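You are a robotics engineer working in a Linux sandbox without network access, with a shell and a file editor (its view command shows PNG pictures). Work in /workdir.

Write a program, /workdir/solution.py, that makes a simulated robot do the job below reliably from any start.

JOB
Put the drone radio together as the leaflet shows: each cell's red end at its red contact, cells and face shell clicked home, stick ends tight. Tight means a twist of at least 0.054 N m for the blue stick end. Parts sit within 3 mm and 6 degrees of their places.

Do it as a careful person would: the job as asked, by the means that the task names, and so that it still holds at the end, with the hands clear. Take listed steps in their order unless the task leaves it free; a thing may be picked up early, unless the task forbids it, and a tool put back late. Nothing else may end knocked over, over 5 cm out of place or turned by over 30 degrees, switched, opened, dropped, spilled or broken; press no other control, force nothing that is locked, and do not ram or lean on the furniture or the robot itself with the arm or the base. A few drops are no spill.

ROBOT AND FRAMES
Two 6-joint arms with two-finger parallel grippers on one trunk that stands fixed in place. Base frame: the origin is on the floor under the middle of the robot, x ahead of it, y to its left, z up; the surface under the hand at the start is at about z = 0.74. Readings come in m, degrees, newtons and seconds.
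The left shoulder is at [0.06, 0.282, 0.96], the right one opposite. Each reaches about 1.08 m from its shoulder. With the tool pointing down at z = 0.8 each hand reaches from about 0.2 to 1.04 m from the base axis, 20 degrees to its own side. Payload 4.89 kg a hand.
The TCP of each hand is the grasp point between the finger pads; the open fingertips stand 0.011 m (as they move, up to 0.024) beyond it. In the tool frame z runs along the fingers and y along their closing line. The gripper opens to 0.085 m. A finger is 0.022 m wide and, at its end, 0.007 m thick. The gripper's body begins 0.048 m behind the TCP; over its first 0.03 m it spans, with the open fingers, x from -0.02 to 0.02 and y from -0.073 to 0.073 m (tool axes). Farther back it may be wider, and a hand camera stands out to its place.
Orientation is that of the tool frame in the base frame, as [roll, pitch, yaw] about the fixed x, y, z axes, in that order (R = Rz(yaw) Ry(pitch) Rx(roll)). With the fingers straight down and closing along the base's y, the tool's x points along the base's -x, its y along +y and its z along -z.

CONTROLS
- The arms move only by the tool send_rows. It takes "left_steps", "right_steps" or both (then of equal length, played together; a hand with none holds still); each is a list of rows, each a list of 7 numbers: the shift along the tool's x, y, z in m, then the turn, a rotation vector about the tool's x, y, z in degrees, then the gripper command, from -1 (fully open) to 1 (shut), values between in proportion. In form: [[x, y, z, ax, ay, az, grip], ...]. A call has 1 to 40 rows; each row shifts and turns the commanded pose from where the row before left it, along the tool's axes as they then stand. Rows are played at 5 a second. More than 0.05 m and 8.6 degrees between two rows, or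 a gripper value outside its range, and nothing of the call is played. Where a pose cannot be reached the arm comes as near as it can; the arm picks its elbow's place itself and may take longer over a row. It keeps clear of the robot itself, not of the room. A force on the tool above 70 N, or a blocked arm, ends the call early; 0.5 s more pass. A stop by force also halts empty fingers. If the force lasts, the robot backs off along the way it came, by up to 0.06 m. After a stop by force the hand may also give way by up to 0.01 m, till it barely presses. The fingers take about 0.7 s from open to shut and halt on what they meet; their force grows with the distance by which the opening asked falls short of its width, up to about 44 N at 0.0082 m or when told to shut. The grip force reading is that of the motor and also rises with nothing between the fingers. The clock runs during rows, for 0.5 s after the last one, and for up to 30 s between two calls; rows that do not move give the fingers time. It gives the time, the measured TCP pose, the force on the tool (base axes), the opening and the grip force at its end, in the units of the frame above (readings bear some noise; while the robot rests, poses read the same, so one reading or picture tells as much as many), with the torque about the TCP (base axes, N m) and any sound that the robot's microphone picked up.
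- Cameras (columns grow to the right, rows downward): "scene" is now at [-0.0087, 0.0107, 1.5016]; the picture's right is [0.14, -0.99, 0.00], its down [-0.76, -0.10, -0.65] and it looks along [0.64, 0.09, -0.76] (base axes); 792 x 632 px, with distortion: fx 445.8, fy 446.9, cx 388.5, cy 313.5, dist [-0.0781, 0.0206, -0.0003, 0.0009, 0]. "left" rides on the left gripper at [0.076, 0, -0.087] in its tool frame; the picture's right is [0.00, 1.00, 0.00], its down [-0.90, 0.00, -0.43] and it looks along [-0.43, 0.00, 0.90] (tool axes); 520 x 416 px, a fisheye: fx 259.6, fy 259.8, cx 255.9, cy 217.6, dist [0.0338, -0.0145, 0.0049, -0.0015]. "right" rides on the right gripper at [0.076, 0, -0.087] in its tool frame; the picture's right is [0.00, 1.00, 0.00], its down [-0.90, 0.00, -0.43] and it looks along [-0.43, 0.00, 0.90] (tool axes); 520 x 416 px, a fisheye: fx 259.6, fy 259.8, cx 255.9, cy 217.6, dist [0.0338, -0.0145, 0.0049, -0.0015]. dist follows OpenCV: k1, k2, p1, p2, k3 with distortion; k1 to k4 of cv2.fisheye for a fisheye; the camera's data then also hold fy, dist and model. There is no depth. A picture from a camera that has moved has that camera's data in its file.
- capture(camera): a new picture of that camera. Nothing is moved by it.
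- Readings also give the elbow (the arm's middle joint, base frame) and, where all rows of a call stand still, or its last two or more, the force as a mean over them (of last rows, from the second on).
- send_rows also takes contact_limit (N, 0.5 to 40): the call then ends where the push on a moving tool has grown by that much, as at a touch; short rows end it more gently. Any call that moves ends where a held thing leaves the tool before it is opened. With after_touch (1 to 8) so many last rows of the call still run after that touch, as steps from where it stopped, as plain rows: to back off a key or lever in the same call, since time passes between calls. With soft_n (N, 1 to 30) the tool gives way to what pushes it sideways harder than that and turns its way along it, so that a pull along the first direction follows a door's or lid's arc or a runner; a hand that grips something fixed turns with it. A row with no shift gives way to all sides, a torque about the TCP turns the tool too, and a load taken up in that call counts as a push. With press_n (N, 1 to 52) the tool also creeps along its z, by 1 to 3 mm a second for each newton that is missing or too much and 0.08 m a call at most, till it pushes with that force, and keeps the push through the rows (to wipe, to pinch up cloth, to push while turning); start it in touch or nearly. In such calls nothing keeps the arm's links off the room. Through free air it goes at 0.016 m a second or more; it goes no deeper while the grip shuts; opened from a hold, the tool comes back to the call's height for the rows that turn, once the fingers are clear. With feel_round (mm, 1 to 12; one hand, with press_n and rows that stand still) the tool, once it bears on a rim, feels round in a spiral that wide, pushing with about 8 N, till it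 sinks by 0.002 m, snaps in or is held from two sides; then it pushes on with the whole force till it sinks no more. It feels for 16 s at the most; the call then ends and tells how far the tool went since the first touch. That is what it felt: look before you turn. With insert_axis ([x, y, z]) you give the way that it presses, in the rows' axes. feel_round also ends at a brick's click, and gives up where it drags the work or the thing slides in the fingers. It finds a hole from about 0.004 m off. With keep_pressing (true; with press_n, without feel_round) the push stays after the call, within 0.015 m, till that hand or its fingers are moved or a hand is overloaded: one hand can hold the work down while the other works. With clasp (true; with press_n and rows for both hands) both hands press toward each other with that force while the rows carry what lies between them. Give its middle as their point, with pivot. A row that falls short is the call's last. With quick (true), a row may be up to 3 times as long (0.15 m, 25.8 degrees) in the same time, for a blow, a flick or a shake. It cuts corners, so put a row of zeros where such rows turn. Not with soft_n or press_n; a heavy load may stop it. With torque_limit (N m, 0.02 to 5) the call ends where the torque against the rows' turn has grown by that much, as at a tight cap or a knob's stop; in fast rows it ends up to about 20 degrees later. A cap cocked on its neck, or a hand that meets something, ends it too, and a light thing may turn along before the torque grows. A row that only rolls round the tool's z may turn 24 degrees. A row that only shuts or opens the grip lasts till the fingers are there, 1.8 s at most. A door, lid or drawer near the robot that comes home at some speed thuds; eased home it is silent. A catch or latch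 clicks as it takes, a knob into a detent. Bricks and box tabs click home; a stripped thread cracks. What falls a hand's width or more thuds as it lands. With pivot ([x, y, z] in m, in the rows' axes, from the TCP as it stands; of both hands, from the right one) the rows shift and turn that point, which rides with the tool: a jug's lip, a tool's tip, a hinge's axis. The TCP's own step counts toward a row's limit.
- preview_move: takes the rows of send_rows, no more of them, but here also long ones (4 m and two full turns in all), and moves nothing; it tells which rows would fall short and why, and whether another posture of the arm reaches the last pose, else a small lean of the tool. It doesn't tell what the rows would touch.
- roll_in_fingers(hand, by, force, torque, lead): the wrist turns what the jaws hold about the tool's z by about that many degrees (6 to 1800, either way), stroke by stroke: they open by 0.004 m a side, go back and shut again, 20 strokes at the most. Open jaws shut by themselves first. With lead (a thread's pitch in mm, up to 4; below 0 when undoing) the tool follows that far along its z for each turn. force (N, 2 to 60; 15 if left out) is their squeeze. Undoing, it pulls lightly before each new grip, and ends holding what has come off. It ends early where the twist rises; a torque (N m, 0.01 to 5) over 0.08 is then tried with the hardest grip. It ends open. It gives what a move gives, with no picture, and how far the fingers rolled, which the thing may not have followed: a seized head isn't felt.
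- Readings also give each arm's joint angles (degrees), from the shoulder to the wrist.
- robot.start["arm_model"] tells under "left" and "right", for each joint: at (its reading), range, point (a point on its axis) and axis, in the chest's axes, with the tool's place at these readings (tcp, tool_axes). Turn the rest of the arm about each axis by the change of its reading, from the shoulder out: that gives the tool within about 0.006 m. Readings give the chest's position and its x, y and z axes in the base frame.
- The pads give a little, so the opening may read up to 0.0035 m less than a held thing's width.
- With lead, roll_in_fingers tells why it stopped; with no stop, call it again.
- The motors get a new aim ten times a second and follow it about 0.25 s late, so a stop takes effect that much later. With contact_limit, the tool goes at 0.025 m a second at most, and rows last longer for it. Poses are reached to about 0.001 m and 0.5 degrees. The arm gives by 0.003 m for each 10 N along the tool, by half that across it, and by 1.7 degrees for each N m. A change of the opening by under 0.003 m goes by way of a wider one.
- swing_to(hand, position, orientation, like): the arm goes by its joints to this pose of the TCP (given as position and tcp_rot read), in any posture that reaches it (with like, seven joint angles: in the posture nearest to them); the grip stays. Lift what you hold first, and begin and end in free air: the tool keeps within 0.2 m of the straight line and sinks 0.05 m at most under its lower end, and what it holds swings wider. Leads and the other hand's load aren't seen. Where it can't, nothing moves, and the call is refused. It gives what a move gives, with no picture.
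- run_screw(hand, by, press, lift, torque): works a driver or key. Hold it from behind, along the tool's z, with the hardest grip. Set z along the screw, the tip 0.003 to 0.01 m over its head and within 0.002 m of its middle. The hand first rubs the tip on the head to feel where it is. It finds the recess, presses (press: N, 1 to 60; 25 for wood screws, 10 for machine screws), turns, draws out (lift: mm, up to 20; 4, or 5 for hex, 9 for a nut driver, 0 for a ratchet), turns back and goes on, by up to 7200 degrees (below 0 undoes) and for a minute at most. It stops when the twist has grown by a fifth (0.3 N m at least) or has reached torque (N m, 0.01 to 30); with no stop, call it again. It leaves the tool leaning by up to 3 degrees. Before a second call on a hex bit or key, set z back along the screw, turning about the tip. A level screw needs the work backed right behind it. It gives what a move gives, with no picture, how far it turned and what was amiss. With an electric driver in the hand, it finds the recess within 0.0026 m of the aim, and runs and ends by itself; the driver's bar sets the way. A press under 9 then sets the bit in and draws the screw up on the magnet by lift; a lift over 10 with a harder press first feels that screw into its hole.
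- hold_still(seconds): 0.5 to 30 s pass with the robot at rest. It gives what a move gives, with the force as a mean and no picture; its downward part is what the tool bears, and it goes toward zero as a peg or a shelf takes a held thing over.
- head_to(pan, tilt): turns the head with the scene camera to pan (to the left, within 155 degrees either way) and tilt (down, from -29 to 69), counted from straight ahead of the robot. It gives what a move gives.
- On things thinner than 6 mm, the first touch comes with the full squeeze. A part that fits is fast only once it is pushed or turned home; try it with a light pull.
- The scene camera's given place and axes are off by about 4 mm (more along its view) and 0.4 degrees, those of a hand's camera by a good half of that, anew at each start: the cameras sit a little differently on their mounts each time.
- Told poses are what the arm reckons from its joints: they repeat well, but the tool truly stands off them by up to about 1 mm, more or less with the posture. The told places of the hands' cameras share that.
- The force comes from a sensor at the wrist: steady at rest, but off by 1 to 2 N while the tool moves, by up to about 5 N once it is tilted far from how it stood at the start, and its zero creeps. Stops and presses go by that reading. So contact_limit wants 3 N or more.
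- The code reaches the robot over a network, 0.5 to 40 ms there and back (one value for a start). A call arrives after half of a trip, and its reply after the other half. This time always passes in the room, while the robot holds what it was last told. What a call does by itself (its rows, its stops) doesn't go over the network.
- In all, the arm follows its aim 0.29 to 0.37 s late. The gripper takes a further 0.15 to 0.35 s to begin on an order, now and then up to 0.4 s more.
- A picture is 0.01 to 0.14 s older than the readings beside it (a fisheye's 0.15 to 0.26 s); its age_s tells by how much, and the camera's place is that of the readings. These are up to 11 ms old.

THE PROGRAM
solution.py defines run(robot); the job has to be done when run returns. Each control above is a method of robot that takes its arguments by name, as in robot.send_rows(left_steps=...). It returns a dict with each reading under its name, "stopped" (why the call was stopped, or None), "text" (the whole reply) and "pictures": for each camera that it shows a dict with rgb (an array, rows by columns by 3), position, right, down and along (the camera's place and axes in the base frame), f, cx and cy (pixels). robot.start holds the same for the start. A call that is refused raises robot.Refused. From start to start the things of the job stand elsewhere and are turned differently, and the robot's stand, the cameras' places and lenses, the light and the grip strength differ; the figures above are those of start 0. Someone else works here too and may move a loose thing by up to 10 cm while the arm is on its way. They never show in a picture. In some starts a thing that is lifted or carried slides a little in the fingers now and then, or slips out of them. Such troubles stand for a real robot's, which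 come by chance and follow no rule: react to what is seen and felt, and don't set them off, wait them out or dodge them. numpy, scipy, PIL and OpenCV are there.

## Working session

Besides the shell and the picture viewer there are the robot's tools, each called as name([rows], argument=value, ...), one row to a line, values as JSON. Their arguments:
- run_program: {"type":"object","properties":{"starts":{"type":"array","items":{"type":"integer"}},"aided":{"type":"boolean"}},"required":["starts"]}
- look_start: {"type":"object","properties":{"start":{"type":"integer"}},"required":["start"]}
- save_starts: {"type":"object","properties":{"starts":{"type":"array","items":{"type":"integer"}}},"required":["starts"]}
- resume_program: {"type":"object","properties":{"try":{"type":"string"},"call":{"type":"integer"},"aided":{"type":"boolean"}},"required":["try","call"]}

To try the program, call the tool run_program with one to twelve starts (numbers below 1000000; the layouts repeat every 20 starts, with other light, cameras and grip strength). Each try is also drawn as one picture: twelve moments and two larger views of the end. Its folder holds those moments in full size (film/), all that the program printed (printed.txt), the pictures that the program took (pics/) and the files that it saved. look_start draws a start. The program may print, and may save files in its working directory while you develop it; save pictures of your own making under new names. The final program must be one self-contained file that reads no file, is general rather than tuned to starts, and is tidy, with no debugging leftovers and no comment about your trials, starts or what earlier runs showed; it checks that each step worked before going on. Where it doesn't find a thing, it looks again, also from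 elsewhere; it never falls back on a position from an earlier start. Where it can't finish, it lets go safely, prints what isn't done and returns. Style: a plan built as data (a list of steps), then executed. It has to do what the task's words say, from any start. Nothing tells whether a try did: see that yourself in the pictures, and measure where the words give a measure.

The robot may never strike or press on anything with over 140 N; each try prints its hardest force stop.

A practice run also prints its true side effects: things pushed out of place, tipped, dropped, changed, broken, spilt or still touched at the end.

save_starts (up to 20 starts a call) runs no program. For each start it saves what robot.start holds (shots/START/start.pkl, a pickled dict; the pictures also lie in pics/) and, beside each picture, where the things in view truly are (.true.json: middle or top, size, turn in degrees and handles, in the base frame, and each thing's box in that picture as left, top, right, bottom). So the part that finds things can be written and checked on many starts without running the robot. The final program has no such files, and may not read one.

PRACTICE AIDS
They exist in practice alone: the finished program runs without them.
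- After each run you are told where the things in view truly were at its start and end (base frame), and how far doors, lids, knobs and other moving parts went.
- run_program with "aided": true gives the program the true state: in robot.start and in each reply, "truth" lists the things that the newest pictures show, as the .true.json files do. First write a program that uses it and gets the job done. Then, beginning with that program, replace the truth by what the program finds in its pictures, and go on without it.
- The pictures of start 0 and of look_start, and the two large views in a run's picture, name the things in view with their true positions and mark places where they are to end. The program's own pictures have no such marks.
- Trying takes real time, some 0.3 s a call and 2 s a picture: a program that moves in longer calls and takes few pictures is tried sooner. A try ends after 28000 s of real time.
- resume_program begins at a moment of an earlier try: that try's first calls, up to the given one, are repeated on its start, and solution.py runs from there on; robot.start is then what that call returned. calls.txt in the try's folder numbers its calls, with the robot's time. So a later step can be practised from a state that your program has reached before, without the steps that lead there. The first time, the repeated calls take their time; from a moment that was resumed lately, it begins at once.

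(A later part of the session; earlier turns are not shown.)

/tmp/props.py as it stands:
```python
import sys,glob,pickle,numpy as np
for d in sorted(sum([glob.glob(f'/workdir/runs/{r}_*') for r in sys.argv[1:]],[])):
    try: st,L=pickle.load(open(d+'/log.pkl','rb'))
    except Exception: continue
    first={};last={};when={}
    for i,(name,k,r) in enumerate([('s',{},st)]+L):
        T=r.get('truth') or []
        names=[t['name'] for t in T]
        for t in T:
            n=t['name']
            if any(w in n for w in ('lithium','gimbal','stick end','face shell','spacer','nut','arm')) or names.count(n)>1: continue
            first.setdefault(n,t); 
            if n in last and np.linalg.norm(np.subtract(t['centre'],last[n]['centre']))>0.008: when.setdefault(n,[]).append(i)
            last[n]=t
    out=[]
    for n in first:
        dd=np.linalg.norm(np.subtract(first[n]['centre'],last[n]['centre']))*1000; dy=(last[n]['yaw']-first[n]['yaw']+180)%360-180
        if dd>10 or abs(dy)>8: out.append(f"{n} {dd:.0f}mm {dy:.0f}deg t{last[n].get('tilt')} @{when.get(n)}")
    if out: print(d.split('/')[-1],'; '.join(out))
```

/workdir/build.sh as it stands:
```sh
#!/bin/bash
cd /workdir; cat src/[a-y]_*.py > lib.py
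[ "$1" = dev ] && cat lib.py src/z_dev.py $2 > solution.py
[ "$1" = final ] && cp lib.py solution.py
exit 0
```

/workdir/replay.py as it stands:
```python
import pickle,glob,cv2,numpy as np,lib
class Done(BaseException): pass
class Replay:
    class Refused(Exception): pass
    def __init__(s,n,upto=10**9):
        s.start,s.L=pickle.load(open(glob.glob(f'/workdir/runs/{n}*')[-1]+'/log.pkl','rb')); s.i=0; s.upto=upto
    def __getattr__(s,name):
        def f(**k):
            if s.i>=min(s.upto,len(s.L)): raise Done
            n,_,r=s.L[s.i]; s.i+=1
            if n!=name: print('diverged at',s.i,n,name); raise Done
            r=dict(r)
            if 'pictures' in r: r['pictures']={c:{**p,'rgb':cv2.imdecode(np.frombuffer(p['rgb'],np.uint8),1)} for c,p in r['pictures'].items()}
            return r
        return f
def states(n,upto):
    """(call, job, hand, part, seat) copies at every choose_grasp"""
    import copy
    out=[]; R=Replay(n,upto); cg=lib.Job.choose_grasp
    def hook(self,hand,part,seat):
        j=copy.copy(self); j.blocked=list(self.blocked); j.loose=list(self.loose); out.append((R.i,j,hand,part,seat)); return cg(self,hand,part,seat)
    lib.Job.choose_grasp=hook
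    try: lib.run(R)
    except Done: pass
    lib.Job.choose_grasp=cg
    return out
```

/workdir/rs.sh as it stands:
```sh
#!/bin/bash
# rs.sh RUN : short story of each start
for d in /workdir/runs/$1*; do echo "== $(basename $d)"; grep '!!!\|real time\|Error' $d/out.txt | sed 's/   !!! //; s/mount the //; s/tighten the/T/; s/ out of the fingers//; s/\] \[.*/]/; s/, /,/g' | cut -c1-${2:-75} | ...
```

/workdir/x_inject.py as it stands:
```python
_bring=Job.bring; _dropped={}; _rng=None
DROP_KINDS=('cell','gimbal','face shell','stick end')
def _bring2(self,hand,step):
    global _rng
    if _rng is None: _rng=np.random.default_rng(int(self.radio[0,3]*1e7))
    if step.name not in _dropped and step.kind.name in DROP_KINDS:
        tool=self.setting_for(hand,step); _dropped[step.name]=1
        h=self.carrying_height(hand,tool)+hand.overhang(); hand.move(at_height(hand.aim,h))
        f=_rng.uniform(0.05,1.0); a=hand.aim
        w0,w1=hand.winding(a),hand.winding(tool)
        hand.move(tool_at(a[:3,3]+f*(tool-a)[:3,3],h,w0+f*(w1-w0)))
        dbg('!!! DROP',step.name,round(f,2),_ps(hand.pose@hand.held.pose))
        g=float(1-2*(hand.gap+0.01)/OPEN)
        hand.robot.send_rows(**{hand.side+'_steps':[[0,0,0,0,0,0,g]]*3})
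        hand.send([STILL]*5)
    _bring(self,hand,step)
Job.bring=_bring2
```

```bash
cd /workdir; ./build.sh dev x_inject.py; python -c "import solution"
```

```text
(no output)
```

run_program(starts=[569,570,571,572,573,574,575,576,577,578,579,585], aided=true)

```text
start 569: the program ran to its end; ended at 1229 s after 519 calls; force stops 0; side effects: none; picture: runs/045_start569/film.png
truly, at the start (base frame, m): radio back shell middle [0.617, 0.132, 0.751], turned -101.0 degrees; stick gimbal middle [0.623, -0.135, 0.762], turned -160.0 degrees; stick gimbal middle [0.721, -0.018, 0.762], turned 99.0 degrees; lithium cell middle [0.449, 0.224, 0.751], turned 41.0 degrees; lithium cell middle [0.467, -0.001, 0.749], turned -151.0 degrees; radio face shell middle [0.601, 0.395, 0.757], turned 123.0 degrees; blue stick end middle [0.629, 0.005, 0.749], turned 174.0 degrees; blue stick end middle [0.668, -0.076, 0.749], turned 21.0 degrees; yellow plug middle [0.625, -0.23, 0.746], turned 180.0 degrees; red plug middle [0.57, -0.172, 0.746], turned 180.0 degrees; blue plug middle [0.515, -0.217, 0.746], turned 180.0 degrees; peg block middle [0.62, -0.035, 0.747], turned -90.0 degrees; green plug middle [0.46, -0.18, 0.746], turned 180.0 degrees; wiring chart middle [0.94, -0.4, 0.923], turned -90.0 degrees; cell rest middle [0.485, 0.18, 0.749], turned -90.0 degrees; purple spacer middle [0.538, 0.611, 0.763], turned -90.0 degrees
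truly, at the end (base frame, m): radio back shell middle [0.618, 0.135, 0.751], turned -101.0 degrees; stick gimbal middle [0.619, 0.086, 0.766], turned 77.0 degrees; stick gimbal middle [0.638, 0.18, 0.766], turned 77.0 degrees; radio face shell middle [0.607, 0.137, 0.771], turned -101.0 degrees; blue stick end middle [0.619, 0.086, 0.79], turned 56.0 degrees; blue stick end middle [0.638, 0.18, 0.79], turned 41.0 degrees; purple spacer middle [0.538, 0.611, 0.763], turned -90.0 degrees; brass thumb nut middle [0.538, 0.659, 0.753], turned -90.0 degrees; purple spacer middle [0.588, 0.611, 0.763], turned -90.0 degrees; brass thumb nut middle [0.588, 0.659, 0.753], turned -90.0 degrees; purple spacer middle [0.638, 0.611, 0.763], turned -90.0 degrees; orange motor arm middle [0.533, 0.774, 0.757], turned -90.0 degrees

start 570: the program ran to its end; ended at 2092 s after 643 calls; force stops 0; side effects: none; picture: runs/045_start570/film.png
truly, at the start (base frame, m): radio back shell middle [0.667, 0.069, 0.751], turned -90.0 degrees; stick gimbal middle [0.676, -0.079, 0.762], turned -18.0 degrees; stick gimbal middle [0.429, 0.095, 0.762], turned -23.0 degrees; lithium cell middle [0.543, 0.073, 0.752], turned 18.0 degrees; lithium cell middle [0.441, -0.007, 0.749], turned -75.0 degrees; radio face shell middle [0.532, 0.278, 0.757], turned -151.0 degrees; blue stick end middle [0.51, -0.124, 0.749], turned 41.0 degrees; blue stick end middle [0.664, -0.239, 0.749], turned 149.0 degrees; peg block middle [0.62, -0.135, 0.747], turned -90.0 degrees; yellow plug middle [0.625, -0.33, 0.746], turned 180.0 degrees; red plug middle [0.57, -0.272, 0.746], turned 180.0 degrees; blue plug middle [0.515, -0.317, 0.746], turned 180.0 degrees; green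 plug middle [0.46, -0.28, 0.746], turned 180.0 degrees; radio leaflet middle [0.91, -0.003, 0.873], turned -91.0 degrees; cell rest middle [0.51, 0.019, 0.749], turned -99.0 degrees; purple spacer middle [0.638, 0.511, 0.763], turned -90.0 degrees
truly, at the end (base frame, m): radio back shell middle [0.667, 0.068, 0.751], turned -90.0 degrees; stick gimbal middle [0.678, 0.116, 0.766], turned 1.0 degrees; stick gimbal middle [0.685, 0.019, 0.762], turned 174.0 degrees; lithium cell middle [0.625, 0.108, 0.757], turned -90.0 degrees; lithium cell middle [0.626, 0.028, 0.757], turned -90.0 degrees; radio face shell middle [0.532, 0.278, 0.757], turned -151.0 degrees; blue stick end middle [0.51, -0.124, 0.749], turned 41.0 degrees; blue stick end middle [0.664, -0.239, 0.749], turned 149.0 degrees; purple spacer middle [0.538, 0.511, 0.763], turned -90.0 degrees; brass thumb nut middle [0.538, 0.559, 0.753], turned -90.0 degrees; purple spacer middle [0.588, 0.511, 0.763], turned -90.0 degrees; orange motor arm middle [0.533, 0.674, 0.757], turned -90.0 degrees; brass thumb nut middle [0.588, 0.559, 0.753], turned -90.0 degrees; purple spacer middle [0.638, 0.511, 0.763], turned -90.0 degrees; blue plug middle [0.515, -0.317, 0.746], turned 180.0 degrees; green plug middle [0.46, -0.28, 0.746], turned 180.0 degrees
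CRASH ^^^^^^^^
  File "solution.py", line 935, in call
    reply = getattr(self.robot, control)(**arguments)
  File "solution.py", line 1743, in f
    if _tm.time()-_T0>3300: raise RuntimeError('dev time limit')
                            ^^^^^^^^^^^^^^^^^^^^^^^^^^^^^^^^^^^^
RuntimeError: dev time limit

start 571: the program ran to its end; ended at 1032 s after 439 calls; force stops 0; side effects: none; picture: runs/045_start571/film.png
truly, at the start (base frame, m): radio back shell middle [0.722, 0.121, 0.751], turned 8.0 degrees; stick gimbal middle [0.57, -0.138, 0.762], turned -85.0 degrees; stick gimbal middle [0.694, -0.16, 0.762], turned -153.0 degrees; lithium cell middle [0.536, 0.292, 0.749], turned -71.0 degrees; lithium cell middle [0.583, 0.181, 0.749], turned 86.0 degrees; radio face shell middle [0.71, 0.364, 0.757], turned 115.0 degrees; blue stick end middle [0.723, -0.007, 0.749], turned -154.0 degrees; blue stick end middle [0.792, -0.027, 0.749], turned -88.0 degrees; green plug middle [0.51, -0.23, 0.746], turned 180.0 degrees; blue plug middle [0.565, -0.267, 0.746], turned 180.0 degrees; red plug middle [0.62, -0.222, 0.746], turned 180.0 degrees; yellow plug middle [0.675, -0.28, 0.746], turned 180.0 degrees; cell rest middle [0.535, 0.13, 0.749], turned -90.0 degrees; peg block middle [0.67, -0.085, 0.747], turned -90.0 degrees
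truly, at the end (base frame, m): radio back shell middle [0.72, 0.117, 0.751], turned 8.0 degrees; stick gimbal middle [0.671, 0.122, 0.766], turned 7.0 degrees; stick gimbal middle [0.766, 0.135, 0.766], turned -173.0 degrees; radio face shell middle [0.722, 0.107, 0.771], turned 8.0 degrees; blue stick end middle [0.766, 0.135, 0.79], turned -25.0 degrees; blue stick end middle [0.671, 0.122, 0.79], turned -129.0 degrees; purple spacer middle [0.588, 0.561, 0.763], turned -90.0 degrees; brass thumb nut middle [0.588, 0.609, 0.753], turned -90.0 degrees; purple spacer middle [0.638, 0.561, 0.763], turned -90.0 degrees; orange motor arm middle [0.583, 0.724, 0.757], turned -90.0 degrees; brass thumb nut middle [0.638, 0.609, 0.753], turned -90.0 degrees

start 572: the program ran to its end; ended at 1175 s after 489 calls; force stops 0; side effects: none; picture: runs/045_start572/film.png
truly, at the start (base frame, m): radio back shell middle [0.688, 0.125, 0.751], turned 72.0 degrees; stick gimbal middle [0.519, -0.011, 0.762], turned 122.0 degrees; stick gimbal middle [0.771, -0.072, 0.762], turned -138.0 degrees; lithium cell middle [0.553, 0.364, 0.749], turned -139.0 degrees; lithium cell middle [0.541, 0.115, 0.757], turned -89.0 degrees; radio face shell middle [0.707, 0.434, 0.757], turned 42.0 degrees; blue stick end middle [0.587, -0.046, 0.749], turned 122.0 degrees; blue stick end middle [0.729, -0.011, 0.749], turned -78.0 degrees; blue plug middle [0.565, -0.217, 0.746], turned 180.0 degrees; red plug middle [0.62, -0.172, 0.746], turned 180.0 degrees; green plug middle [0.51, -0.18, 0.746], turned 180.0 degrees; cell rest middle [0.539, 0.167, 0.749], turned -89.0 degrees; yellow plug middle [0.675, -0.23, 0.746], turned 180.0 degrees; peg block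 middle [0.67, -0.035, 0.747], turned -90.0 degrees; purple spacer middle [0.588, 0.611, 0.763], turned -90.0 degrees; purple spacer middle [0.638, 0.611, 0.763], turned -90.0 degrees
truly, at the end (base frame, m): radio back shell middle [0.691, 0.117, 0.751], turned 71.0 degrees; stick gimbal middle [0.696, 0.166, 0.766], turned -20.0 degrees; stick gimbal middle [0.664, 0.076, 0.766], turned 160.0 degrees; radio face shell middle [0.701, 0.114, 0.771], turned 71.0 degrees; blue stick end middle [0.664, 0.076, 0.79], turned 64.0 degrees; blue stick end middle [0.696, 0.166, 0.79], turned -129.0 degrees; purple spacer middle [0.588, 0.611, 0.763], turned -90.0 degrees; brass thumb nut middle [0.588, 0.659, 0.753], turned -90.0 degrees; purple spacer middle [0.638, 0.611, 0.763], turned -90.0 degrees

start 573: the program ran to its end; ended at 2021 s after 870 calls; force stops 0; side effects: rc tip0 on the floor; picture: runs/045_start573/film.png
truly, at the start (base frame, m): radio back shell middle [0.67, 0.183, 0.751], turned -80.0 degrees; stick gimbal middle [0.51, -0.017, 0.762], turned 2.0 degrees; stick gimbal middle [0.667, 0.025, 0.762], turned 47.0 degrees; lithium cell middle [0.502, 0.202, 0.751], turned -14.0 degrees; lithium cell middle [0.519, 0.063, 0.749], turned 178.0 degrees; radio face shell middle [0.652, 0.36, 0.757], turned -3.0 degrees; blue stick end middle [0.623, -0.122, 0.749], turned -74.0 degrees; blue stick end middle [0.779, 0.029, 0.749], turned -69.0 degrees; cell rest middle [0.533, 0.182, 0.749], turned -86.0 degrees; yellow plug middle [0.675, -0.23, 0.746], turned 180.0 degrees; red plug middle [0.62, -0.172, 0.746], turned 180.0 degrees; blue plug middle [0.565, -0.217, 0.746], turned 180.0 degrees; green plug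 middle [0.51, -0.18, 0.746], turned 180.0 degrees; peg block middle [0.67, -0.035, 0.747], turned -90.0 degrees; radio leaflet middle [0.946, 0.217, 0.873], turned -101.0 degrees; purple spacer middle [0.588, 0.611, 0.763], turned -90.0 degrees
truly, at the end (base frame, m): radio back shell middle [0.67, 0.181, 0.751], turned -80.0 degrees; stick gimbal middle [0.69, 0.136, 0.766], turned 9.0 degrees; stick gimbal middle [0.673, 0.231, 0.766], turned 100.0 degrees; radio face shell middle [0.66, 0.179, 0.771], turned -80.0 degrees; blue stick end middle [0.69, 0.136, 0.79], turned 166.0 degrees; purple spacer middle [0.588, 0.611, 0.763], turned -90.0 degrees; brass thumb nut middle [0.588, 0.659, 0.753], turned -90.0 degrees; purple spacer middle [0.638, 0.611, 0.763], turned -90.0 degrees

start 574: the program ran to its end; ended at 1320 s after 550 calls; force stops 0; side effects: none; picture: runs/045_start574/film.png
truly, at the start (base frame, m): radio back shell middle [0.589, 0.148, 0.751], turned -90.0 degrees; stick gimbal middle [0.433, 0.018, 0.762], turned -57.0 degrees; stick gimbal middle [0.474, 0.359, 0.762], turned -109.0 degrees; lithium cell middle [0.468, 0.242, 0.752], turned 161.0 degrees; lithium cell middle [0.367, 0.102, 0.749], turned 77.0 degrees; radio face shell middle [0.597, 0.356, 0.757], turned -96.0 degrees; blue stick end middle [0.462, -0.054, 0.749], turned -144.0 degrees; blue stick end middle [0.658, -0.014, 0.749], turned 164.0 degrees; peg block middle [0.57, -0.035, 0.747], turned -90.0 degrees; red plug middle [0.52, -0.172, 0.746], turned 180.0 degrees; purple spacer middle [0.588, 0.611, 0.763], turned -90.0 degrees; purple spacer middle [0.538, 0.611, 0.763], turned -90.0 degrees; purple spacer middle [0.638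, 0.611, 0.763], turned -90.0 degrees; purple spacer middle [0.488, 0.611, 0.763], turned -90.0 degrees; yellow plug middle [0.575, -0.23, 0.746], turned 180.0 degrees; blue plug middle [0.465, -0.217, 0.746], turned 180.0 degrees
truly, at the end (base frame, m): radio back shell middle [0.587, 0.148, 0.751], turned -91.0 degrees; stick gimbal middle [0.598, 0.1, 0.766], turned -92.0 degrees; stick gimbal middle [0.6, 0.196, 0.766], turned -2.0 degrees; radio face shell middle [0.577, 0.148, 0.771], turned -91.0 degrees; blue stick end middle [0.598, 0.1, 0.79], turned -141.0 degrees; blue stick end middle [0.6, 0.196, 0.79], turned -94.0 degrees; purple spacer middle [0.488, 0.611, 0.763], turned -90.0 degrees; purple spacer middle [0.538, 0.611, 0.763], turned -90.0 degrees; brass thumb nut middle [0.488, 0.659, 0.753], turned -90.0 degrees; brass thumb nut middle [0.538, 0.659, 0.753], turned -90.0 degrees; purple spacer middle [0.588, 0.611, 0.763], turned -90.0 degrees; orange motor arm middle [0.483, 0.774, 0.757], turned -90.0 degrees; brass thumb nut middle [0.588, 0.659, 0.753], turned -90.0 degrees; peg board middle [0.588, 0.635, 0.747], turned -90.0 degrees; purple spacer middle [0.638, 0.611, 0.763], turned -90.0 degrees; silver motor arm middle [0.548, 0.774, 0.757], turned -90.0 degrees

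start 575: the program ran to its end; ended at 941 s after 413 calls; force stops 0; side effects: none; picture: runs/045_start575/film.png
truly, at the start (base frame, m): radio back shell middle [0.578, 0.048, 0.751], turned -96.0 degrees; stick gimbal middle [0.451, -0.117, 0.762], turned -179.0 degrees; stick gimbal middle [0.472, -0.193, 0.762], turned -151.0 degrees; lithium cell middle [0.417, 0.111, 0.751], turned -137.0 degrees; lithium cell middle [0.385, -0.011, 0.749], turned -132.0 degrees; radio face shell middle [0.547, 0.318, 0.757], turned -59.0 degrees; blue stick end middle [0.537, -0.125, 0.749], turned -45.0 degrees; blue stick end middle [0.642, -0.081, 0.759], turned -37.0 degrees; yellow plug middle [0.575, -0.33, 0.746], turned 180.0 degrees; red plug middle [0.52, -0.272, 0.746], turned 180.0 degrees; radio leaflet middle [0.828, 0.138, 0.873], turned -93.0 degrees; blue plug middle [0.465, -0.317, 0.746], turned 180.0 degrees; green plug middle [0.41, -0.28, 0.746], turned 180.0 degrees; peg block middle [0.663, -0.097, 0.747], turned -104.0 degrees; purple spacer middle [0.638, 0.511, 0.763], turned -90.0 degrees; purple spacer middle [0.588, 0.511, 0.763], turned -90.0 degrees
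truly, at the end (base frame, m): radio back shell middle [0.578, 0.049, 0.751], turned -97.0 degrees; stick gimbal middle [0.596, 0.096, 0.766], turned 172.0 degrees; stick gimbal middle [0.584, 0.001, 0.766], turned -98.0 degrees; radio face shell middle [0.568, 0.051, 0.771], turned -97.0 degrees; blue stick end middle [0.596, 0.096, 0.79], turned 122.0 degrees; blue stick end middle [0.584, 0.001, 0.79], turned 6.0 degrees; purple spacer middle [0.488, 0.511, 0.763], turned -90.0 degrees; brass thumb nut middle [0.488, 0.559, 0.753], turned -90.0 degrees; purple spacer middle [0.538, 0.511, 0.763], turned -90.0 degrees; brass thumb nut middle [0.538, 0.559, 0.753], turned -90.0 degrees; orange motor arm middle [0.483, 0.674, 0.757], turned -90.0 degrees; purple spacer middle [0.588, 0.511, 0.763], turned -90.0 degrees; brass thumb nut middle [0.588, 0.559, 0.753], turned -90.0 degrees; silver motor arm middle [0.548, 0.674, 0.757], turned -90.0 degrees; blue plug middle [0.465, -0.317, 0.746], turned 180.0 degrees; peg board middle [0.588, 0.535, 0.747], turned -90.0 degrees

start 576: the program ran to its end; ended at 1705 s after 766 calls; force stops 0; side effects: none; picture: runs/045_start576/film.png
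truly, at the start (base frame, m): radio back shell middle [0.674, 0.152, 0.751], turned 104.0 degrees; stick gimbal middle [0.464, -0.047, 0.762], turned -87.0 degrees; stick gimbal middle [0.65, -0.004, 0.762], turned -152.0 degrees; lithium cell middle [0.464, 0.161, 0.752], turned -180.0 degrees; lithium cell middle [0.55, -0.002, 0.749], turned -73.0 degrees; radio face shell middle [0.642, 0.399, 0.757], turned -65.0 degrees; blue stick end middle [0.689, -0.181, 0.749], turned 162.0 degrees; blue stick end middle [0.727, -0.048, 0.749], turned -63.0 degrees; yellow plug middle [0.625, -0.28, 0.746], turned -180.0 degrees; red plug middle [0.57, -0.222, 0.746], turned -180.0 degrees; radio leaflet middle [0.894, 0.182, 0.873], turned -89.0 degrees; blue plug middle [0.515, -0.267, 0.746], turned -180.0 degrees; wiring chart middle [0.94, -0.45, 0.923], turned -90.0 degrees; purple spacer middle [0.688, 0.561, 0.763], turned -90.0 degrees; purple spacer middle [0.638, 0.561, 0.763], turned -90.0 degrees; purple spacer middle [0.588, 0.561, 0.763], turned -90.0 degrees
truly, at the end (base frame, m): radio back shell middle [0.677, 0.154, 0.751], turned 105.0 degrees; stick gimbal middle [0.679, 0.105, 0.766], turned -76.0 degrees; stick gimbal middle [0.654, 0.198, 0.766], turned -166.0 degrees; radio face shell middle [0.688, 0.157, 0.771], turned 105.0 degrees; blue stick end middle [0.679, 0.105, 0.79], turned 110.0 degrees; blue stick end middle [0.654, 0.198, 0.79], turned -55.0 degrees; purple spacer middle [0.538, 0.561, 0.763], turned -90.0 degrees; brass thumb nut middle [0.538, 0.609, 0.753], turned -90.0 degrees; purple spacer middle [0.588, 0.561, 0.763], turned -90.0 degrees; brass thumb nut middle [0.588, 0.609, 0.753], turned -90.0 degrees; orange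 motor arm middle [0.533, 0.724, 0.757], turned -90.0 degrees; purple spacer middle [0.638, 0.561, 0.763], turned -90.0 degrees; brass thumb nut middle [0.638, 0.609, 0.753], turned -90.0 degrees; peg board middle [0.638, 0.585, 0.747], turned -90.0 degrees; silver motor arm middle [0.598, 0.724, 0.757], turned -90.0 degrees

start 577: the program ran to its end; ended at 1144 s after 495 calls; force stops 0; side effects: none; picture: runs/045_start577/film.png
truly, at the start (base frame, m): radio back shell middle [0.63, 0.142, 0.751], turned -135.0 degrees; stick gimbal middle [0.746, -0.109, 0.762], turned 50.0 degrees; stick gimbal middle [0.526, -0.14, 0.762], turned 113.0 degrees; lithium cell middle [0.46, 0.281, 0.749], turned -129.0 degrees; lithium cell middle [0.472, 0.059, 0.757], turned -85.0 degrees; radio face shell middle [0.615, 0.34, 0.757], turned 4.0 degrees; blue stick end middle [0.607, -0.006, 0.749], turned 125.0 degrees; blue stick end middle [0.703, -0.018, 0.749], turned 143.0 degrees; red plug middle [0.57, -0.222, 0.746], turned 180.0 degrees; blue plug middle [0.515, -0.267, 0.746], turned 180.0 degrees; yellow plug middle [0.625, -0.28, 0.746], turned 180.0 degrees; green plug middle [0.46, -0.23, 0.746], turned 180.0 degrees; peg block middle [0.62, -0.085, 0.747], turned -90.0 degrees; cell rest middle [0.467, 0.111, 0.749], turned -85.0 degrees; radio leaflet middle [0.91, 0.187, 0.873], turned -96.0 degrees; purple spacer middle [0.588, 0.561, 0.763], turned -90.0 degrees
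truly, at the end (base frame, m): radio back shell middle [0.631, 0.14, 0.751], turned -136.0 degrees; stick gimbal middle [0.673, 0.166, 0.766], turned 43.0 degrees; stick gimbal middle [0.604, 0.099, 0.766], turned 133.0 degrees; radio face shell middle [0.623, 0.148, 0.771], turned -136.0 degrees; blue stick end middle [0.604, 0.099, 0.79], turned 113.0 degrees; blue stick end middle [0.673, 0.166, 0.79], turned -21.0 degrees; purple spacer middle [0.538, 0.561, 0.763], turned -90.0 degrees; brass thumb nut middle [0.538, 0.609, 0.753], turned -90.0 degrees; purple spacer middle [0.588, 0.561, 0.763], turned -90.0 degrees; brass thumb nut middle [0.588, 0.609, 0.753], turned -90.0 degrees; orange motor arm middle [0.533, 0.724, 0.757], turned -90.0 degrees; purple spacer middle [0.638, 0.561, 0.763], turned -90.0 degrees; brass thumb nut middle [0.638, 0.609, 0.753], turned -90.0 degrees; peg board middle [0.638, 0.585, 0.747], turned -90.0 degrees

start 578: the program ran to its end; ended at 1175 s after 468 calls; force stops 0; side effects: none; picture: runs/045_start578/film.png
truly, at the start (base frame, m): radio back shell middle [0.751, 0.069, 0.751], turned -91.0 degrees; stick gimbal middle [0.597, -0.121, 0.762], turned -118.0 degrees; stick gimbal middle [0.828, -0.1, 0.762], turned 6.0 degrees; lithium cell middle [0.578, 0.207, 0.749], turned 163.0 degrees; lithium cell middle [0.616, -0.016, 0.749], turned 109.0 degrees; radio face shell middle [0.684, 0.281, 0.757], turned -8.0 degrees; blue stick end middle [0.665, -0.089, 0.749], turned -134.0 degrees; blue stick end middle [0.728, -0.184, 0.749], turned 19.0 degrees; red plug middle [0.67, -0.272, 0.746], turned 180.0 degrees; blue plug middle [0.615, -0.317, 0.746], turned 180.0 degrees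; green plug middle [0.56, -0.28, 0.746], turned 180.0 degrees; yellow plug middle [0.725, -0.33, 0.746], turned 180.0 degrees; peg block middle [0.72, -0.135, 0.747], turned -90.0 degrees; cell rest middle [0.552, 0.051, 0.749], turned -82.0 degrees; purple spacer middle [0.638, 0.511, 0.763], turned -90.0 degrees; purple spacer middle [0.688, 0.511, 0.763], turned -90.0 degrees
truly, at the end (base frame, m): radio back shell middle [0.75, 0.062, 0.751], turned -92.0 degrees; stick gimbal middle [0.76, 0.014, 0.766], turned -93.0 degrees; stick gimbal middle [0.763, 0.11, 0.766], turned -93.0 degrees; radio face shell middle [0.74, 0.062, 0.771], turned -92.0 degrees; blue stick end middle [0.763, 0.11, 0.79], turned -103.0 degrees; blue stick end middle [0.76, 0.014, 0.79], turned 23.0 degrees; purple spacer middle [0.638, 0.511, 0.763], turned -90.0 degrees; brass thumb nut middle [0.638, 0.559, 0.753], turned -90.0 degrees

start 579: the program ran to its end; ended at 1082 s after 450 calls; force stops 0; side effects: none; picture: runs/045_start579/film.png
truly, at the start (base frame, m): radio back shell middle [0.622, 0.12, 0.751], turned -83.0 degrees; stick gimbal middle [0.426, 0.009, 0.762], turned -49.0 degrees; stick gimbal middle [0.54, -0.149, 0.762], turned 156.0 degrees; lithium cell middle [0.449, 0.301, 0.751], turned 30.0 degrees; lithium cell middle [0.467, 0.189, 0.757], turned -64.0 degrees; radio face shell middle [0.599, 0.334, 0.757], turned -90.0 degrees; blue stick end middle [0.406, -0.097, 0.749], turned -109.0 degrees; blue stick end middle [0.709, -0.145, 0.749], turned -5.0 degrees; yellow plug middle [0.575, -0.28, 0.746], turned 180.0 degrees; red plug middle [0.52, -0.222, 0.746], turned 180.0 degrees; wiring chart middle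 [0.89, -0.45, 0.923], turned -90.0 degrees; blue plug middle [0.465, -0.267, 0.746], turned 180.0 degrees; peg block middle [0.57, -0.085, 0.747], turned -90.0 degrees; cell rest middle [0.444, 0.235, 0.749], turned -64.0 degrees; green plug middle [0.41, -0.23, 0.746], turned 180.0 degrees; radio leaflet middle [0.83, 0.139, 0.873], turned -89.0 degrees
truly, at the end (base frame, m): radio back shell middle [0.622, 0.12, 0.751], turned -82.0 degrees; stick gimbal middle [0.627, 0.169, 0.766], turned -84.0 degrees; stick gimbal middle [0.64, 0.073, 0.766], turned 96.0 degrees; radio face shell middle [0.612, 0.118, 0.771], turned -82.0 degrees; blue stick end middle [0.627, 0.169, 0.79], turned 15.0 degrees; blue stick end middle [0.64, 0.073, 0.79], turned -13.0 degrees; purple spacer middle [0.488, 0.561, 0.763], turned -90.0 degrees; brass thumb nut middle [0.488, 0.609, 0.753], turned -90.0 degrees; purple spacer middle [0.538, 0.561, 0.763], turned -90.0 degrees; brass thumb nut middle [0.538, 0.609, 0.753], turned -90.0 degrees; orange motor arm middle [0.483, 0.724, 0.757], turned -90.0 degrees; purple spacer middle [0.588, 0.561, 0.763], turned -90.0 degrees; brass thumb nut middle [0.588, 0.609, 0.753], turned -90.0 degrees; peg board middle [0.588, 0.585, 0.747], turned -90.0 degrees; silver motor arm middle [0.548, 0.724, 0.757], turned -90.0 degrees; purple spacer middle [0.638, 0.561, 0.763], turned -90.0 degrees

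start 585: the program ran to its end; ended at 966 s after 420 calls; force stops 0; side effects: none; picture: runs/045_start585/film.png
truly, at the start (base frame, m): radio back shell middle [0.624, 0.055, 0.751], turned -117.0 degrees; stick gimbal middle [0.694, -0.179, 0.762], turned -12.0 degrees; stick gimbal middle [0.476, -0.161, 0.762], turned 177.0 degrees; lithium cell middle [0.412, 0.261, 0.749], turned 176.0 degrees; lithium cell middle [0.466, -0.059, 0.749], turned -57.0 degrees; radio face shell middle [0.577, 0.359, 0.757], turned 101.0 degrees; blue stick end middle [0.589, -0.153, 0.759], turned 63.0 degrees; blue stick end middle [0.674, -0.125, 0.749], turned 30.0 degrees; radio leaflet middle [0.865, 0.072, 0.873], turned -85.0 degrees; wiring chart middle [0.89, -0.5, 0.923], turned -90.0 degrees; yellow plug middle [0.575, -0.33, 0.746], turned -180.0 degrees; purple spacer middle [0.638, 0.511, 0.763], turned -90.0 degrees; purple spacer middle [0.588, 0.511, 0.763], turned -90.0 degrees; red antenna middle [0.688, 0.559, 0.777], turned -90.0 degrees; red plug middle [0.52, -0.272, 0.746], turned -180.0 degrees; purple spacer middle [0.538, 0.511, 0.763], turned -90.0 degrees
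truly, at the end (base frame, m): radio back shell middle [0.624, 0.055, 0.751], turned -118.0 degrees; stick gimbal middle [0.656, 0.092, 0.766], turned -29.0 degrees; stick gimbal middle [0.612, 0.007, 0.766], turned 61.0 degrees; radio face shell middle [0.615, 0.06, 0.771], turned -118.0 degrees; blue stick end middle [0.656, 0.092, 0.79], turned 68.0 degrees; blue stick end middle [0.612, 0.007, 0.79], turned 12.0 degrees; purple spacer middle [0.488, 0.511, 0.763], turned -90.0 degrees; brass thumb nut middle [0.488, 0.559, 0.753], turned -90.0 degrees; purple spacer middle [0.538, 0.511, 0.763], turned -90.0 degrees; brass thumb nut middle [0.538, 0.559, 0.753], turned -90.0 degrees; orange motor arm middle [0.483, 0.674, 0.757], turned -90.0 degrees; purple spacer middle [0.588, 0.511, 0.763], turned -90.0 degrees; brass thumb nut middle [0.588, 0.559, 0.753], turned -90.0 degrees; silver motor arm middle [0.548, 0.674, 0.757], turned -90.0 degrees; blue plug middle [0.465, -0.317, 0.746], turned -180.0 degrees; peg board middle [0.588, 0.535, 0.747], turned -90.0 degrees
```

```bash
cd /workdir; ./rs.sh 045 70 | sed 's/DROP [^|]*|[^|]*slipped|//g; s/real time[^|]*|//' | cut -c1-900; python /tmp/props.py 045 2>&1 | cut -c1-200; grep -n 'open<shut<pick\|grasp \[\|!!!\|left the tool' runs/045_start570/out.txt | cut -c1-190 | tail -42 | head -30; grep '^   T' runs/045_start570/out.txt | grep -o 'gimbal\[[^ ]*' | uniq | sort -u | tr '\n' ' '
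```

```text
== 045_start569
face shell: the radio has been moved|2 right stick end: the stick end has to be taken afresh|left stick end: the stick end has to be taken afresh|The radio is together.|
== 045_start570
right cell: the fingers met something|right cell: the cell has to be taken afresh|right gimbal: the gimbal has been moved|14 right gimbal: the gimbal is not where it was|if _tm.time()-_T0>3300: raise RuntimeError('dev time limit')|RuntimeError: dev time limit|
== 045_start571
right cell: the cell has to be taken afresh|right stick end: the stick end has to be taken afresh|The radio is together.|
== 045_start572
right cell: the cell has to be taken afresh|left cell: the cell slipped|2 left stick end: the stick end has to be taken afresh|The radio is together.|
== 045_start573
left cell: the fingers met something|left cell: the cell has to be taken afresh|left cell: the fingers missed the cell|left gimbal: the gimbal has to be taken afresh|right stick end: the stick end has to be taken afresh|left stick end: the stick end has to be taken afresh|left stick end: the stick end slipped|left stick end: the stick end has to be taken afresh|left stick end: the stick end slipped|left stick end: the stick end has to be taken afresh|left stick end: the stick end slipped|13 left stick end: the stick end is not where it was|Not done: left stick end,T left stick end|
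== 045_start574
left gimbal: the gimbal has to be taken afresh|face shell: the radio has been moved|right stick end: the stick end has to be taken afresh|left stick end: the stick end has to be taken afresh|2 left stick end: the stick end has to be taken afresh|The radio is together.|
== 045_start575
left stick end: the stick end has to be taken afresh|The radio is together.|
== 045_start576
right cell: the fingers met something|right cell: the cell has to be taken afresh|right cell: the fingers missed the cell|2 right cell: the radio has been moved|right cell: the cell slipped|6 right cell: the radio has been moved|left cell: the cell has to be taken afresh|2 left stick end: the stick end has to be taken afresh|The radio is together.|
== 045_start577
right stick end: the fingers missed the stick end|right stick end: the stick end has to be taken afresh|left stick end: the stick end has to be taken afresh|left stick end: the stick end has to be taken afresh|The radio is together.|
== 045_start578
left gimbal: the gimbal has been moved|right stick end: the stick end has to be taken afresh|left stick end: the stick end has to be taken afresh|The radio is together.|
== 045_start579
left cell: the cell has to be taken afresh|left stick end: the stick end has to be taken afresh|The radio is together.|
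== 045_start585
left stick end: the stick end has to be taken afresh|The radio is together.|
58:   !!! mount the right cell: the fingers met something
77:   grasp [559.2, 79.3, 766.8] [161.8, -6.4, 177.9] h18 [18.  32.   3.7]
85:#50 t120 open<shut<pick [1] l p[559.4,79.1,766.6] r[180.0,-6.8,-161.8] F[-0.91,0.25,-0.24] Tz0.01 g17.7/43 
86:   !!! mount the right cell: the cell has to be taken afresh
108:   grasp [440.8, -6.4, 765.9] [-105.8, -0.3, -178.8] h-74 [18. 32.  4.]
116:#69 t159 open<shut<pick [1] l p[440.7,-6.4,765.3] r[180.0,-1.1,105.2] F[-1.02,-0.05,-0.09] Tz0.02 g17.9/43 
119:   !!! DROP right cell 0.42 [518.3, 8.9, 783.5] [0.157, -0.988, -0.004]
122:   !!! mount the right cell: the cell slipped out of the fingers
142:   grasp [542.2, 24.2, 767.8] [-153.2, -5.0, -177.5] h-27 [18. 32.  4.]
150:#90 t195 open<shut<pick [1] l p[542.1,24.8,767.3] r[-179.9,-5.5,152.9] F[-0.92,0.19,-0.12] Tz0.0 g17.7/43 
182:   grasp [515.7, -220.0, 765.9] [-90.6, -0.0, -178.9] h-89 [18.  32.   3.2]
190:#113 t235 open<shut<pick [1] l p[515.7,-220.3,765.1] r[179.9,-1.1,90.3] F[-1.51,0.12,-0.9] Tz0.02 g17.7/43 
193:   !!! DROP left cell 0.12 [529.3, -180.4, 783.4] [-0.37, 0.929, 0.001]
196:   !!! mount the left cell: the cell slipped out of the fingers
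216:   grasp [527.2, -180.5, 765.7] [-112.8, -0.1, -179.7] h-67 [18.  32.   3.7]
224:#134 t272 open<shut<pick [1] l p[527.7,-181.2,765.2] r[-179.9,-0.1,112.4] F[-1.04,0.02,-0.63] Tz0.04 g17.7/42 
256:   grasp [675.9, -79.0, 771.6] [-162.2, 0.0, -180.0] h-18 [40. 54.  6.]
264:#157 t312 open<shut<pick [1] l p[676.0,-79.8,772.3] r[179.8,0.2,161.9] F[-1.23,-0.32,0.08] Tz0.02 g40.0/43 
267:   !!! DROP left gimbal 0.94 [678.6, 105.4, 774.7] [88.8, -0.1, -0.2]
270:   !!! mount the left gimbal: the gimbal slipped out of the fingers
300:   grasp [677.6, 112.2, 780.5] [179.7, -0.5, 166.9] h0 [40. 54.  6.]
308:#178 t369 open<shut<pick [1] l p[677.7,112.2,780.7] r[-166.8,-0.5,179.5] F[-1.73,0.42,-0.41] Tz0.07 g40.0/42 
340:   grasp [428.3, 95.7, 771.6] [-156.8, 0.0, -180.0] h-23 [40. 54.  6.]
345:   !!! mount the right gimbal: the gimbal has been moved
369:   grasp [443.9, 24.9, 771.6] [-156.3, -0.0, -180.0] h-24 [40. 54.  6.]
377:#215 t425 open<shut<pick [1] l p[444.3,25.2,772.2] r[-179.8,-0.1,156.1] F[-1.49,0.23,-0.05] Tz0.01 g40.0/43 
380:   !!! DROP right gimbal 0.8 [630.8, 20.8, 774.1] [85.0, -0.1, -0.3]
383:   !!! mount the right gimbal: the gimbal slipped out of the fingers
430:   !!! mount the right gimbal: the gimbal is not where it was
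519:   !!! mount the right gimbal: the gimbal is not where it was
gimbal[429,95,762]y-23t0 gimbal[444,25,762]y-24t0 gimbal[676,-79,762]y-18t0 gimbal[678,109,771]y1t13 gimbal[678,116,766]y1t0 gimbal[678,117,781]y1t1 gimbal[679,117,796]y1t1 gimbal[685,19,762]y174t140 
```

```bash
cd /workdir; awk '/DROP left stick end/{f=1} f' runs/045_start573/out.txt | grep -v '^   fit\|capture\|look_twice' | sed 's/^   T .*771\]y[^ ]* / T /' | uniq | cut -c1-230 | head -90
```

```text
   !!! DROP left stick end 0.3 [638.7, -16.1, 804.8] [-1.5, -0.0, 0.1]
#443 t957 _bring2<mount<carry_out [3] l p[639.0,-16.1,832.2] r[179.9,-0.1,178.2] F[0.49,0.31,-0.23] Tz0.02 g24.1/0 
#444 t959 _bring2<mount<carry_out [5] l p[639.0,-16.1,832.2] r[179.9,-0.2,178.2] F[0.54,0.26,-0.29] Tz0.02 g0.0/31 
   !!! mount the left stick end: the stick end slipped out of the fingers
#445 t960 open<let_go<free_hands [1] l p[639.0,-16.1,832.2] r[179.9,-0.2,178.2] F[0.41,0.33,-0.32] Tz0.02 g7.9/0 
#446 t962 move<let_go<free_hands [5] l p[639.9,-15.9,862.1] r[179.9,-0.1,178.2] F[0.1,0.34,-0.2] Tz0.0 g7.9/0 
#447 t964 open<let_go<free_hands [1] l p[639.9,-15.9,862.1] r[180.0,-0.1,178.2] F[0.36,0.17,-0.26] Tz0.0 g84.8/0 
#448 t967 move<travel<go [12] l p[639.2,264.4,844.6] r[179.9,-0.1,179.6] F[0.2,0.5,-0.24] Tz0.03 g84.8/0 
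 T ck end[627,25,747]y32t88 ck end[690,136,790]y166t0
#450 t969 move<travel<go [7] l p[673.6,230.3,844.1] r[179.9,-0.1,-179.9] F[0.09,0.47,0.35] Tz0.03 g84.8/0 
 T ck end[627,25,747]y32t88 ck end[690,136,790]y166t0
   >>> left stick end 0.0 [-0.2  1.8  4.8] 0.8
#452 t974 move<travel<go [12] l p[604.2,19.1,845.1] r[179.9,-0.1,-179.9] F[0.3,0.39,0.13] Tz0.01 g84.8/0 
 T ck end[627,25,747]y32t88 ck end[690,136,790]y166t0
#454 t976 move<travel<go [6] l p[639.0,-15.9,844.9] r[-179.8,-0.2,-179.9] F[0.47,0.44,0.19] Tz0.02 g84.8/0 
 T ck end[627,25,747]y32t88 ck end[690,136,790]y166t0
   sight stick end 2  0.16 [620, 21, 756] 
   sight stick end 2 fallen 0.90 [627, 24, 747] [0.56, -0.83, 0.04]
#456 t980 move<travel<go [9] l p[592.3,59.2,905.0] r[179.9,-0.1,-179.9] F[0.29,0.61,-0.07] Tz0.01 g84.8/0 
 T ck end[627,25,747]y32t88 ck end[690,136,790]y166t0
#458 t982 move<travel<go [6] l p[627.6,24.0,905.2] r[179.9,-0.1,-179.9] F[0.25,0.29,0.35] Tz0.02 g84.8/0 
 T ck end[627,25,747]y32t88 ck end[690,136,790]y166t0
   sight stick end 2  0.28 [627, 21, 744] 
   sight stick end 2 fallen 0.85 [627, 24, 747] [0.59, -0.81, -0.03]
#460 t988 move<travel<go [17] l p[598.8,62.2,828.7] r[-179.8,30.0,126.0] F[0.54,0.24,0.15] Tz0.0 g84.8/0 
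 T ck end[627,25,747]y32t88 ck end[690,136,790]y166t0
   grasp [633.0, 15.2, 768.1] [-0.279, 0.415, -0.866] h124 [14. 26.  2.]
#462 t997 move<travel<go [37] l p[651.2,-11.9,823.9] r[179.9,30.1,-56.0] F[-1.06,0.92,0.64] Tz-0.06 g84.8/0 
 T ck end[627,25,747]y32t88 ck end[690,136,790]y166t0
#464 t998 open<pick<mount [1] l p[651.2,-11.9,823.9] r[179.9,30.1,-56.0] F[-1.25,0.9,0.67] Tz-0.05 g26.1/0 
#465 t1000 move<pick<mount [5] l p[646.8,-4.8,811.6] r[179.9,30.1,-56.0] F[-0.65,0.64,0.36] Tz-0.01 g26.1/0 
#466 t1003 feel<pick<mount [13,4] l p[633.8,16.2,768.7] r[179.9,30.1,-56.0] F[-0.58,0.68,0.55] Tz-0.03 g26.1/0 
#467 t1005 open<shut<pick [1] l p[632.9,16.0,768.8] r[179.9,30.1,-56.0] F[-0.83,0.72,0.5] Tz-0.02 g13.9/39 
   !!! mount the left stick end: the stick end has to be taken afresh
#468 t1012 move<travel<go [27] l p[540.4,336.4,787.5] r[179.8,-58.4,-90.1] F[-0.62,-0.43,-2.02] Tz0.26 g0.0/31 stopped in row 26 (left hand): the held thing left the tool; the commanded pose is now the measured one
   !!! mount the left stick end: the stick end slipped out of the fingers
#469 t1013 open<let_go<free_hands [1] l p[540.4,336.3,787.6] r[179.8,-58.4,-90.1] F[-1.25,-0.79,-0.58] Tz0.27 g7.9/0 
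#470 t1015 move<let_go<free_hands [8] l p[540.6,361.9,845.4] r[179.8,-58.4,-90.1] F[-1.93,-1.11,-1.01] Tz0.31 g7.9/0 
#471 t1017 open<let_go<free_hands [1] l p[540.5,361.9,845.4] r[179.8,-58.4,-90.1] F[-2.0,-1.08,-1.19] Tz0.32 g85.1/0 
#472 t1023 move<travel<go [25] l p[638.5,265.3,846.0] r[180.0,0.0,-179.9] F[-0.25,0.5,-0.34] Tz0.01 g85.1/0 
 T ck end[532,319,747]y-23t86 ck end[690,136,790]y166t0
#474 t1025 move<travel<go [6] l p[672.7,230.0,844.3] r[180.0,0.0,-179.9] F[0.09,0.6,-0.13] Tz0.01 g85.1/0 
 T ck end[532,319,747]y-23t86 ck end[690,136,790]y166t0
   >>> left stick end 0.0 [-0.   0.6  0.9] 0.1
#476 t1029 move<travel<go [10] l p[505.8,350.0,845.8] r[179.9,-0.2,180.0] F[0.13,0.47,-0.33] Tz0.01 g85.1/0 
 T ck end[532,319,747]y-23t86 ck end[690,136,790]y166t0
#478 t1031 move<travel<go [6] l p[540.5,314.5,844.8] r[179.9,-0.2,-179.9] F[0.09,0.5,-0.45] Tz0.02 g85.1/0 
 T ck end[532,319,747]y-23t86 ck end[690,136,790]y166t0
   sight stick end 2  0.19 [529, 316, 745] 
   sight stick end 2 fallen 0.91 [532, 318, 748] [0.23, 0.97, 0.06]
#480 t1037 move<travel<go [20] l p[520.6,272.7,829.2] r[-179.8,30.1,-103.2] F[0.6,2.37,0.77] Tz-0.03 g85.1/0 
 T ck end[532,319,747]y-23t86 ck end[690,136,790]y166t0
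   grasp [534.7, 328.5, 768.1] [-0.113, -0.487, -0.866] h-103 [14.  26.   2.2]
#482 t1046 move<travel<go [38] l p[542.1,360.4,824.1] r[-179.6,30.2,77.3] F[-0.15,-0.7,-0.5] Tz0.06 g85.1/0 
 T ck end[532,319,747]y-23t86 ck end[690,136,790]y166t0
#484 t1048 open<pick<mount [1] l p[542.1,360.4,824.2] r[-179.6,30.2,77.3] F[-0.36,-0.7,-0.61] Tz0.07 g25.7/0 
#485 t1050 move<pick<mount [5] l p[540.5,353.2,811.4] r[179.9,29.9,76.5] F[-0.27,-0.52,-0.48] Tz0.09 g25.7/0 
#486 t1053 feel<pick<mount [13,4] l p[535.0,329.1,767.6] r[179.8,29.9,76.5] F[-0.32,-0.18,-0.59] Tz0.08 g25.7/0 
#487 t1054 open<shut<pick [1] l p[535.0,329.2,767.6] r[179.8,29.9,76.5] F[-0.27,-0.27,-0.55] Tz0.09 g14.5/39 
   !!! mount the left stick end: the stick end has to be taken afresh
#488 t1061 move<travel<go [37] l p[521.5,334.4,855.2] r[-138.8,-30.7,-177.1] F[-1.2,-1.1,-1.3] Tz0.16 g0.0/32 stopped in row 24 (left hand): the held thing left the tool; the commanded pose is now the measured one
   !!! mount the left stick end: the stick end slipped out of the fingers
#489 t1062 open<let_go<free_hands [1] l p[521.5,334.5,855.1] r[-138.8,-30.6,-177.2] F[-1.6,-1.22,-1.39] Tz0.17 g7.9/0 
#490 t1064 open<let_go<free_hands [1] l p[521.5,334.5,855.1] r[-138.8,-30.6,-177.2] F[-1.6,-1.2,-1.37] Tz0.2 g85.1/0 
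#491 t1068 move<travel<go [15] l p[638.4,264.6,844.9] r[179.9,-0.2,179.8] F[0.01,0.99,-0.11] Tz0.03 g85.1/0 
 T ck end[657,360,747]y-63t86 ck end[690,136,790]y166t0
#493 t1070 move<travel<go [6] l p[672.5,230.0,845.1] r[179.8,0.3,-179.7] F[0.43,0.23,0.08] Tz0.03 g85.1/0 
 T ck end[657,360,747]y-63t86 ck end[690,136,790]y166t0
   >>> left stick end 0.0 [-0.1  2.1  4.6] 0.7
#495 t1075 move<travel<go [12] l p[478.4,354.3,845.3] r[179.9,-0.4,179.8] F[0.18,0.31,0.15] Tz0.01 g85.1/0 
 T ck end[657,360,747]y-63t86 ck end[690,136,790]y166t0
#497 t1077 move<travel<go [6] l p[512.9,318.4,844.7] r[-179.7,-0.2,-179.7] F[0.28,0.37,-0.25] Tz0.01 g85.1/0 
 T ck end[657,360,747]y-63t86 ck end[690,136,790]y166t0
   sight stick end 2  0.16 [654, 355, 751] 
   sight stick end 2 fallen 0.92 [657, 359, 747] [-0.81, -0.58, 0.12]
#499 t1082 move<travel<go [10] l p[622.4,394.3,905.2] r[179.9,0.2,179.9] F[0.19,0.47,-0.04] Tz0.01 g85.1/0 
 T ck end[657,360,747]y-63t86 ck end[690,136,790]y166t0
#501 t1084 move<travel<go [6] l p[657.2,358.5,904.7] r[179.8,-0.3,179.9] F[0.19,0.61,-0.01] Tz0.01 g85.1/0 
 T ck end[657,360,747]y-63t86 ck end[690,136,790]y166t0
   sight stick end 2  0.15 [659, 361, 741] 
   sight stick end 2 fallen 0.89 [658, 359, 744] [-0.8, -0.59, -0.07]
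#503 t1090 move<travel<go [15] l p[620.4,332.2,826.3] r[179.9,30.0,-143.4] F[1.49,2.18,1.13] Tz-0.1 g85.1/0 
 T ck end[657,360,747]y-63t86 ck end[690,136,790]y166t0
   grasp [648.9, 353.3, 768.1] [0.401, 0.299, -0.866] h37 [14. 26.  2.]
#505 t1092 move<travel<go [5] l p[622.9,334.2,824.4] r[179.9,30.0,-143.4] F[1.24,2.24,0.85] Tz-0.13 g85.1/0 
 T ck end[657,360,747]y-63t86 ck end[690,136,790]y166t0
#507 t1094 open<pick<mount [1] l p[622.9,334.2,824.4] r[179.9,30.0,-143.4] F[1.11,2.4,0.71] Tz-0.12 g26.1/0 
#508 t1095 move<pick<mount [5] l p[628.9,337.6,810.8] r[179.9,30.0,-142.9] F[1.35,1.73,0.94] Tz-0.08 g26.1/0 
#509 t1098 feel<pick<mount [13,4] l p[648.6,353.0,768.0] r[179.9,30.0,-142.9] F[1.54,2.07,1.25] Tz-0.1 g26.1/0 
#510 t1100 open<shut<pick [1] l p[648.6,353.0,768.0] r[179.9,30.0,-142.9] F[1.43,2.1,1.36] Tz-0.08 g13.9/38 
```

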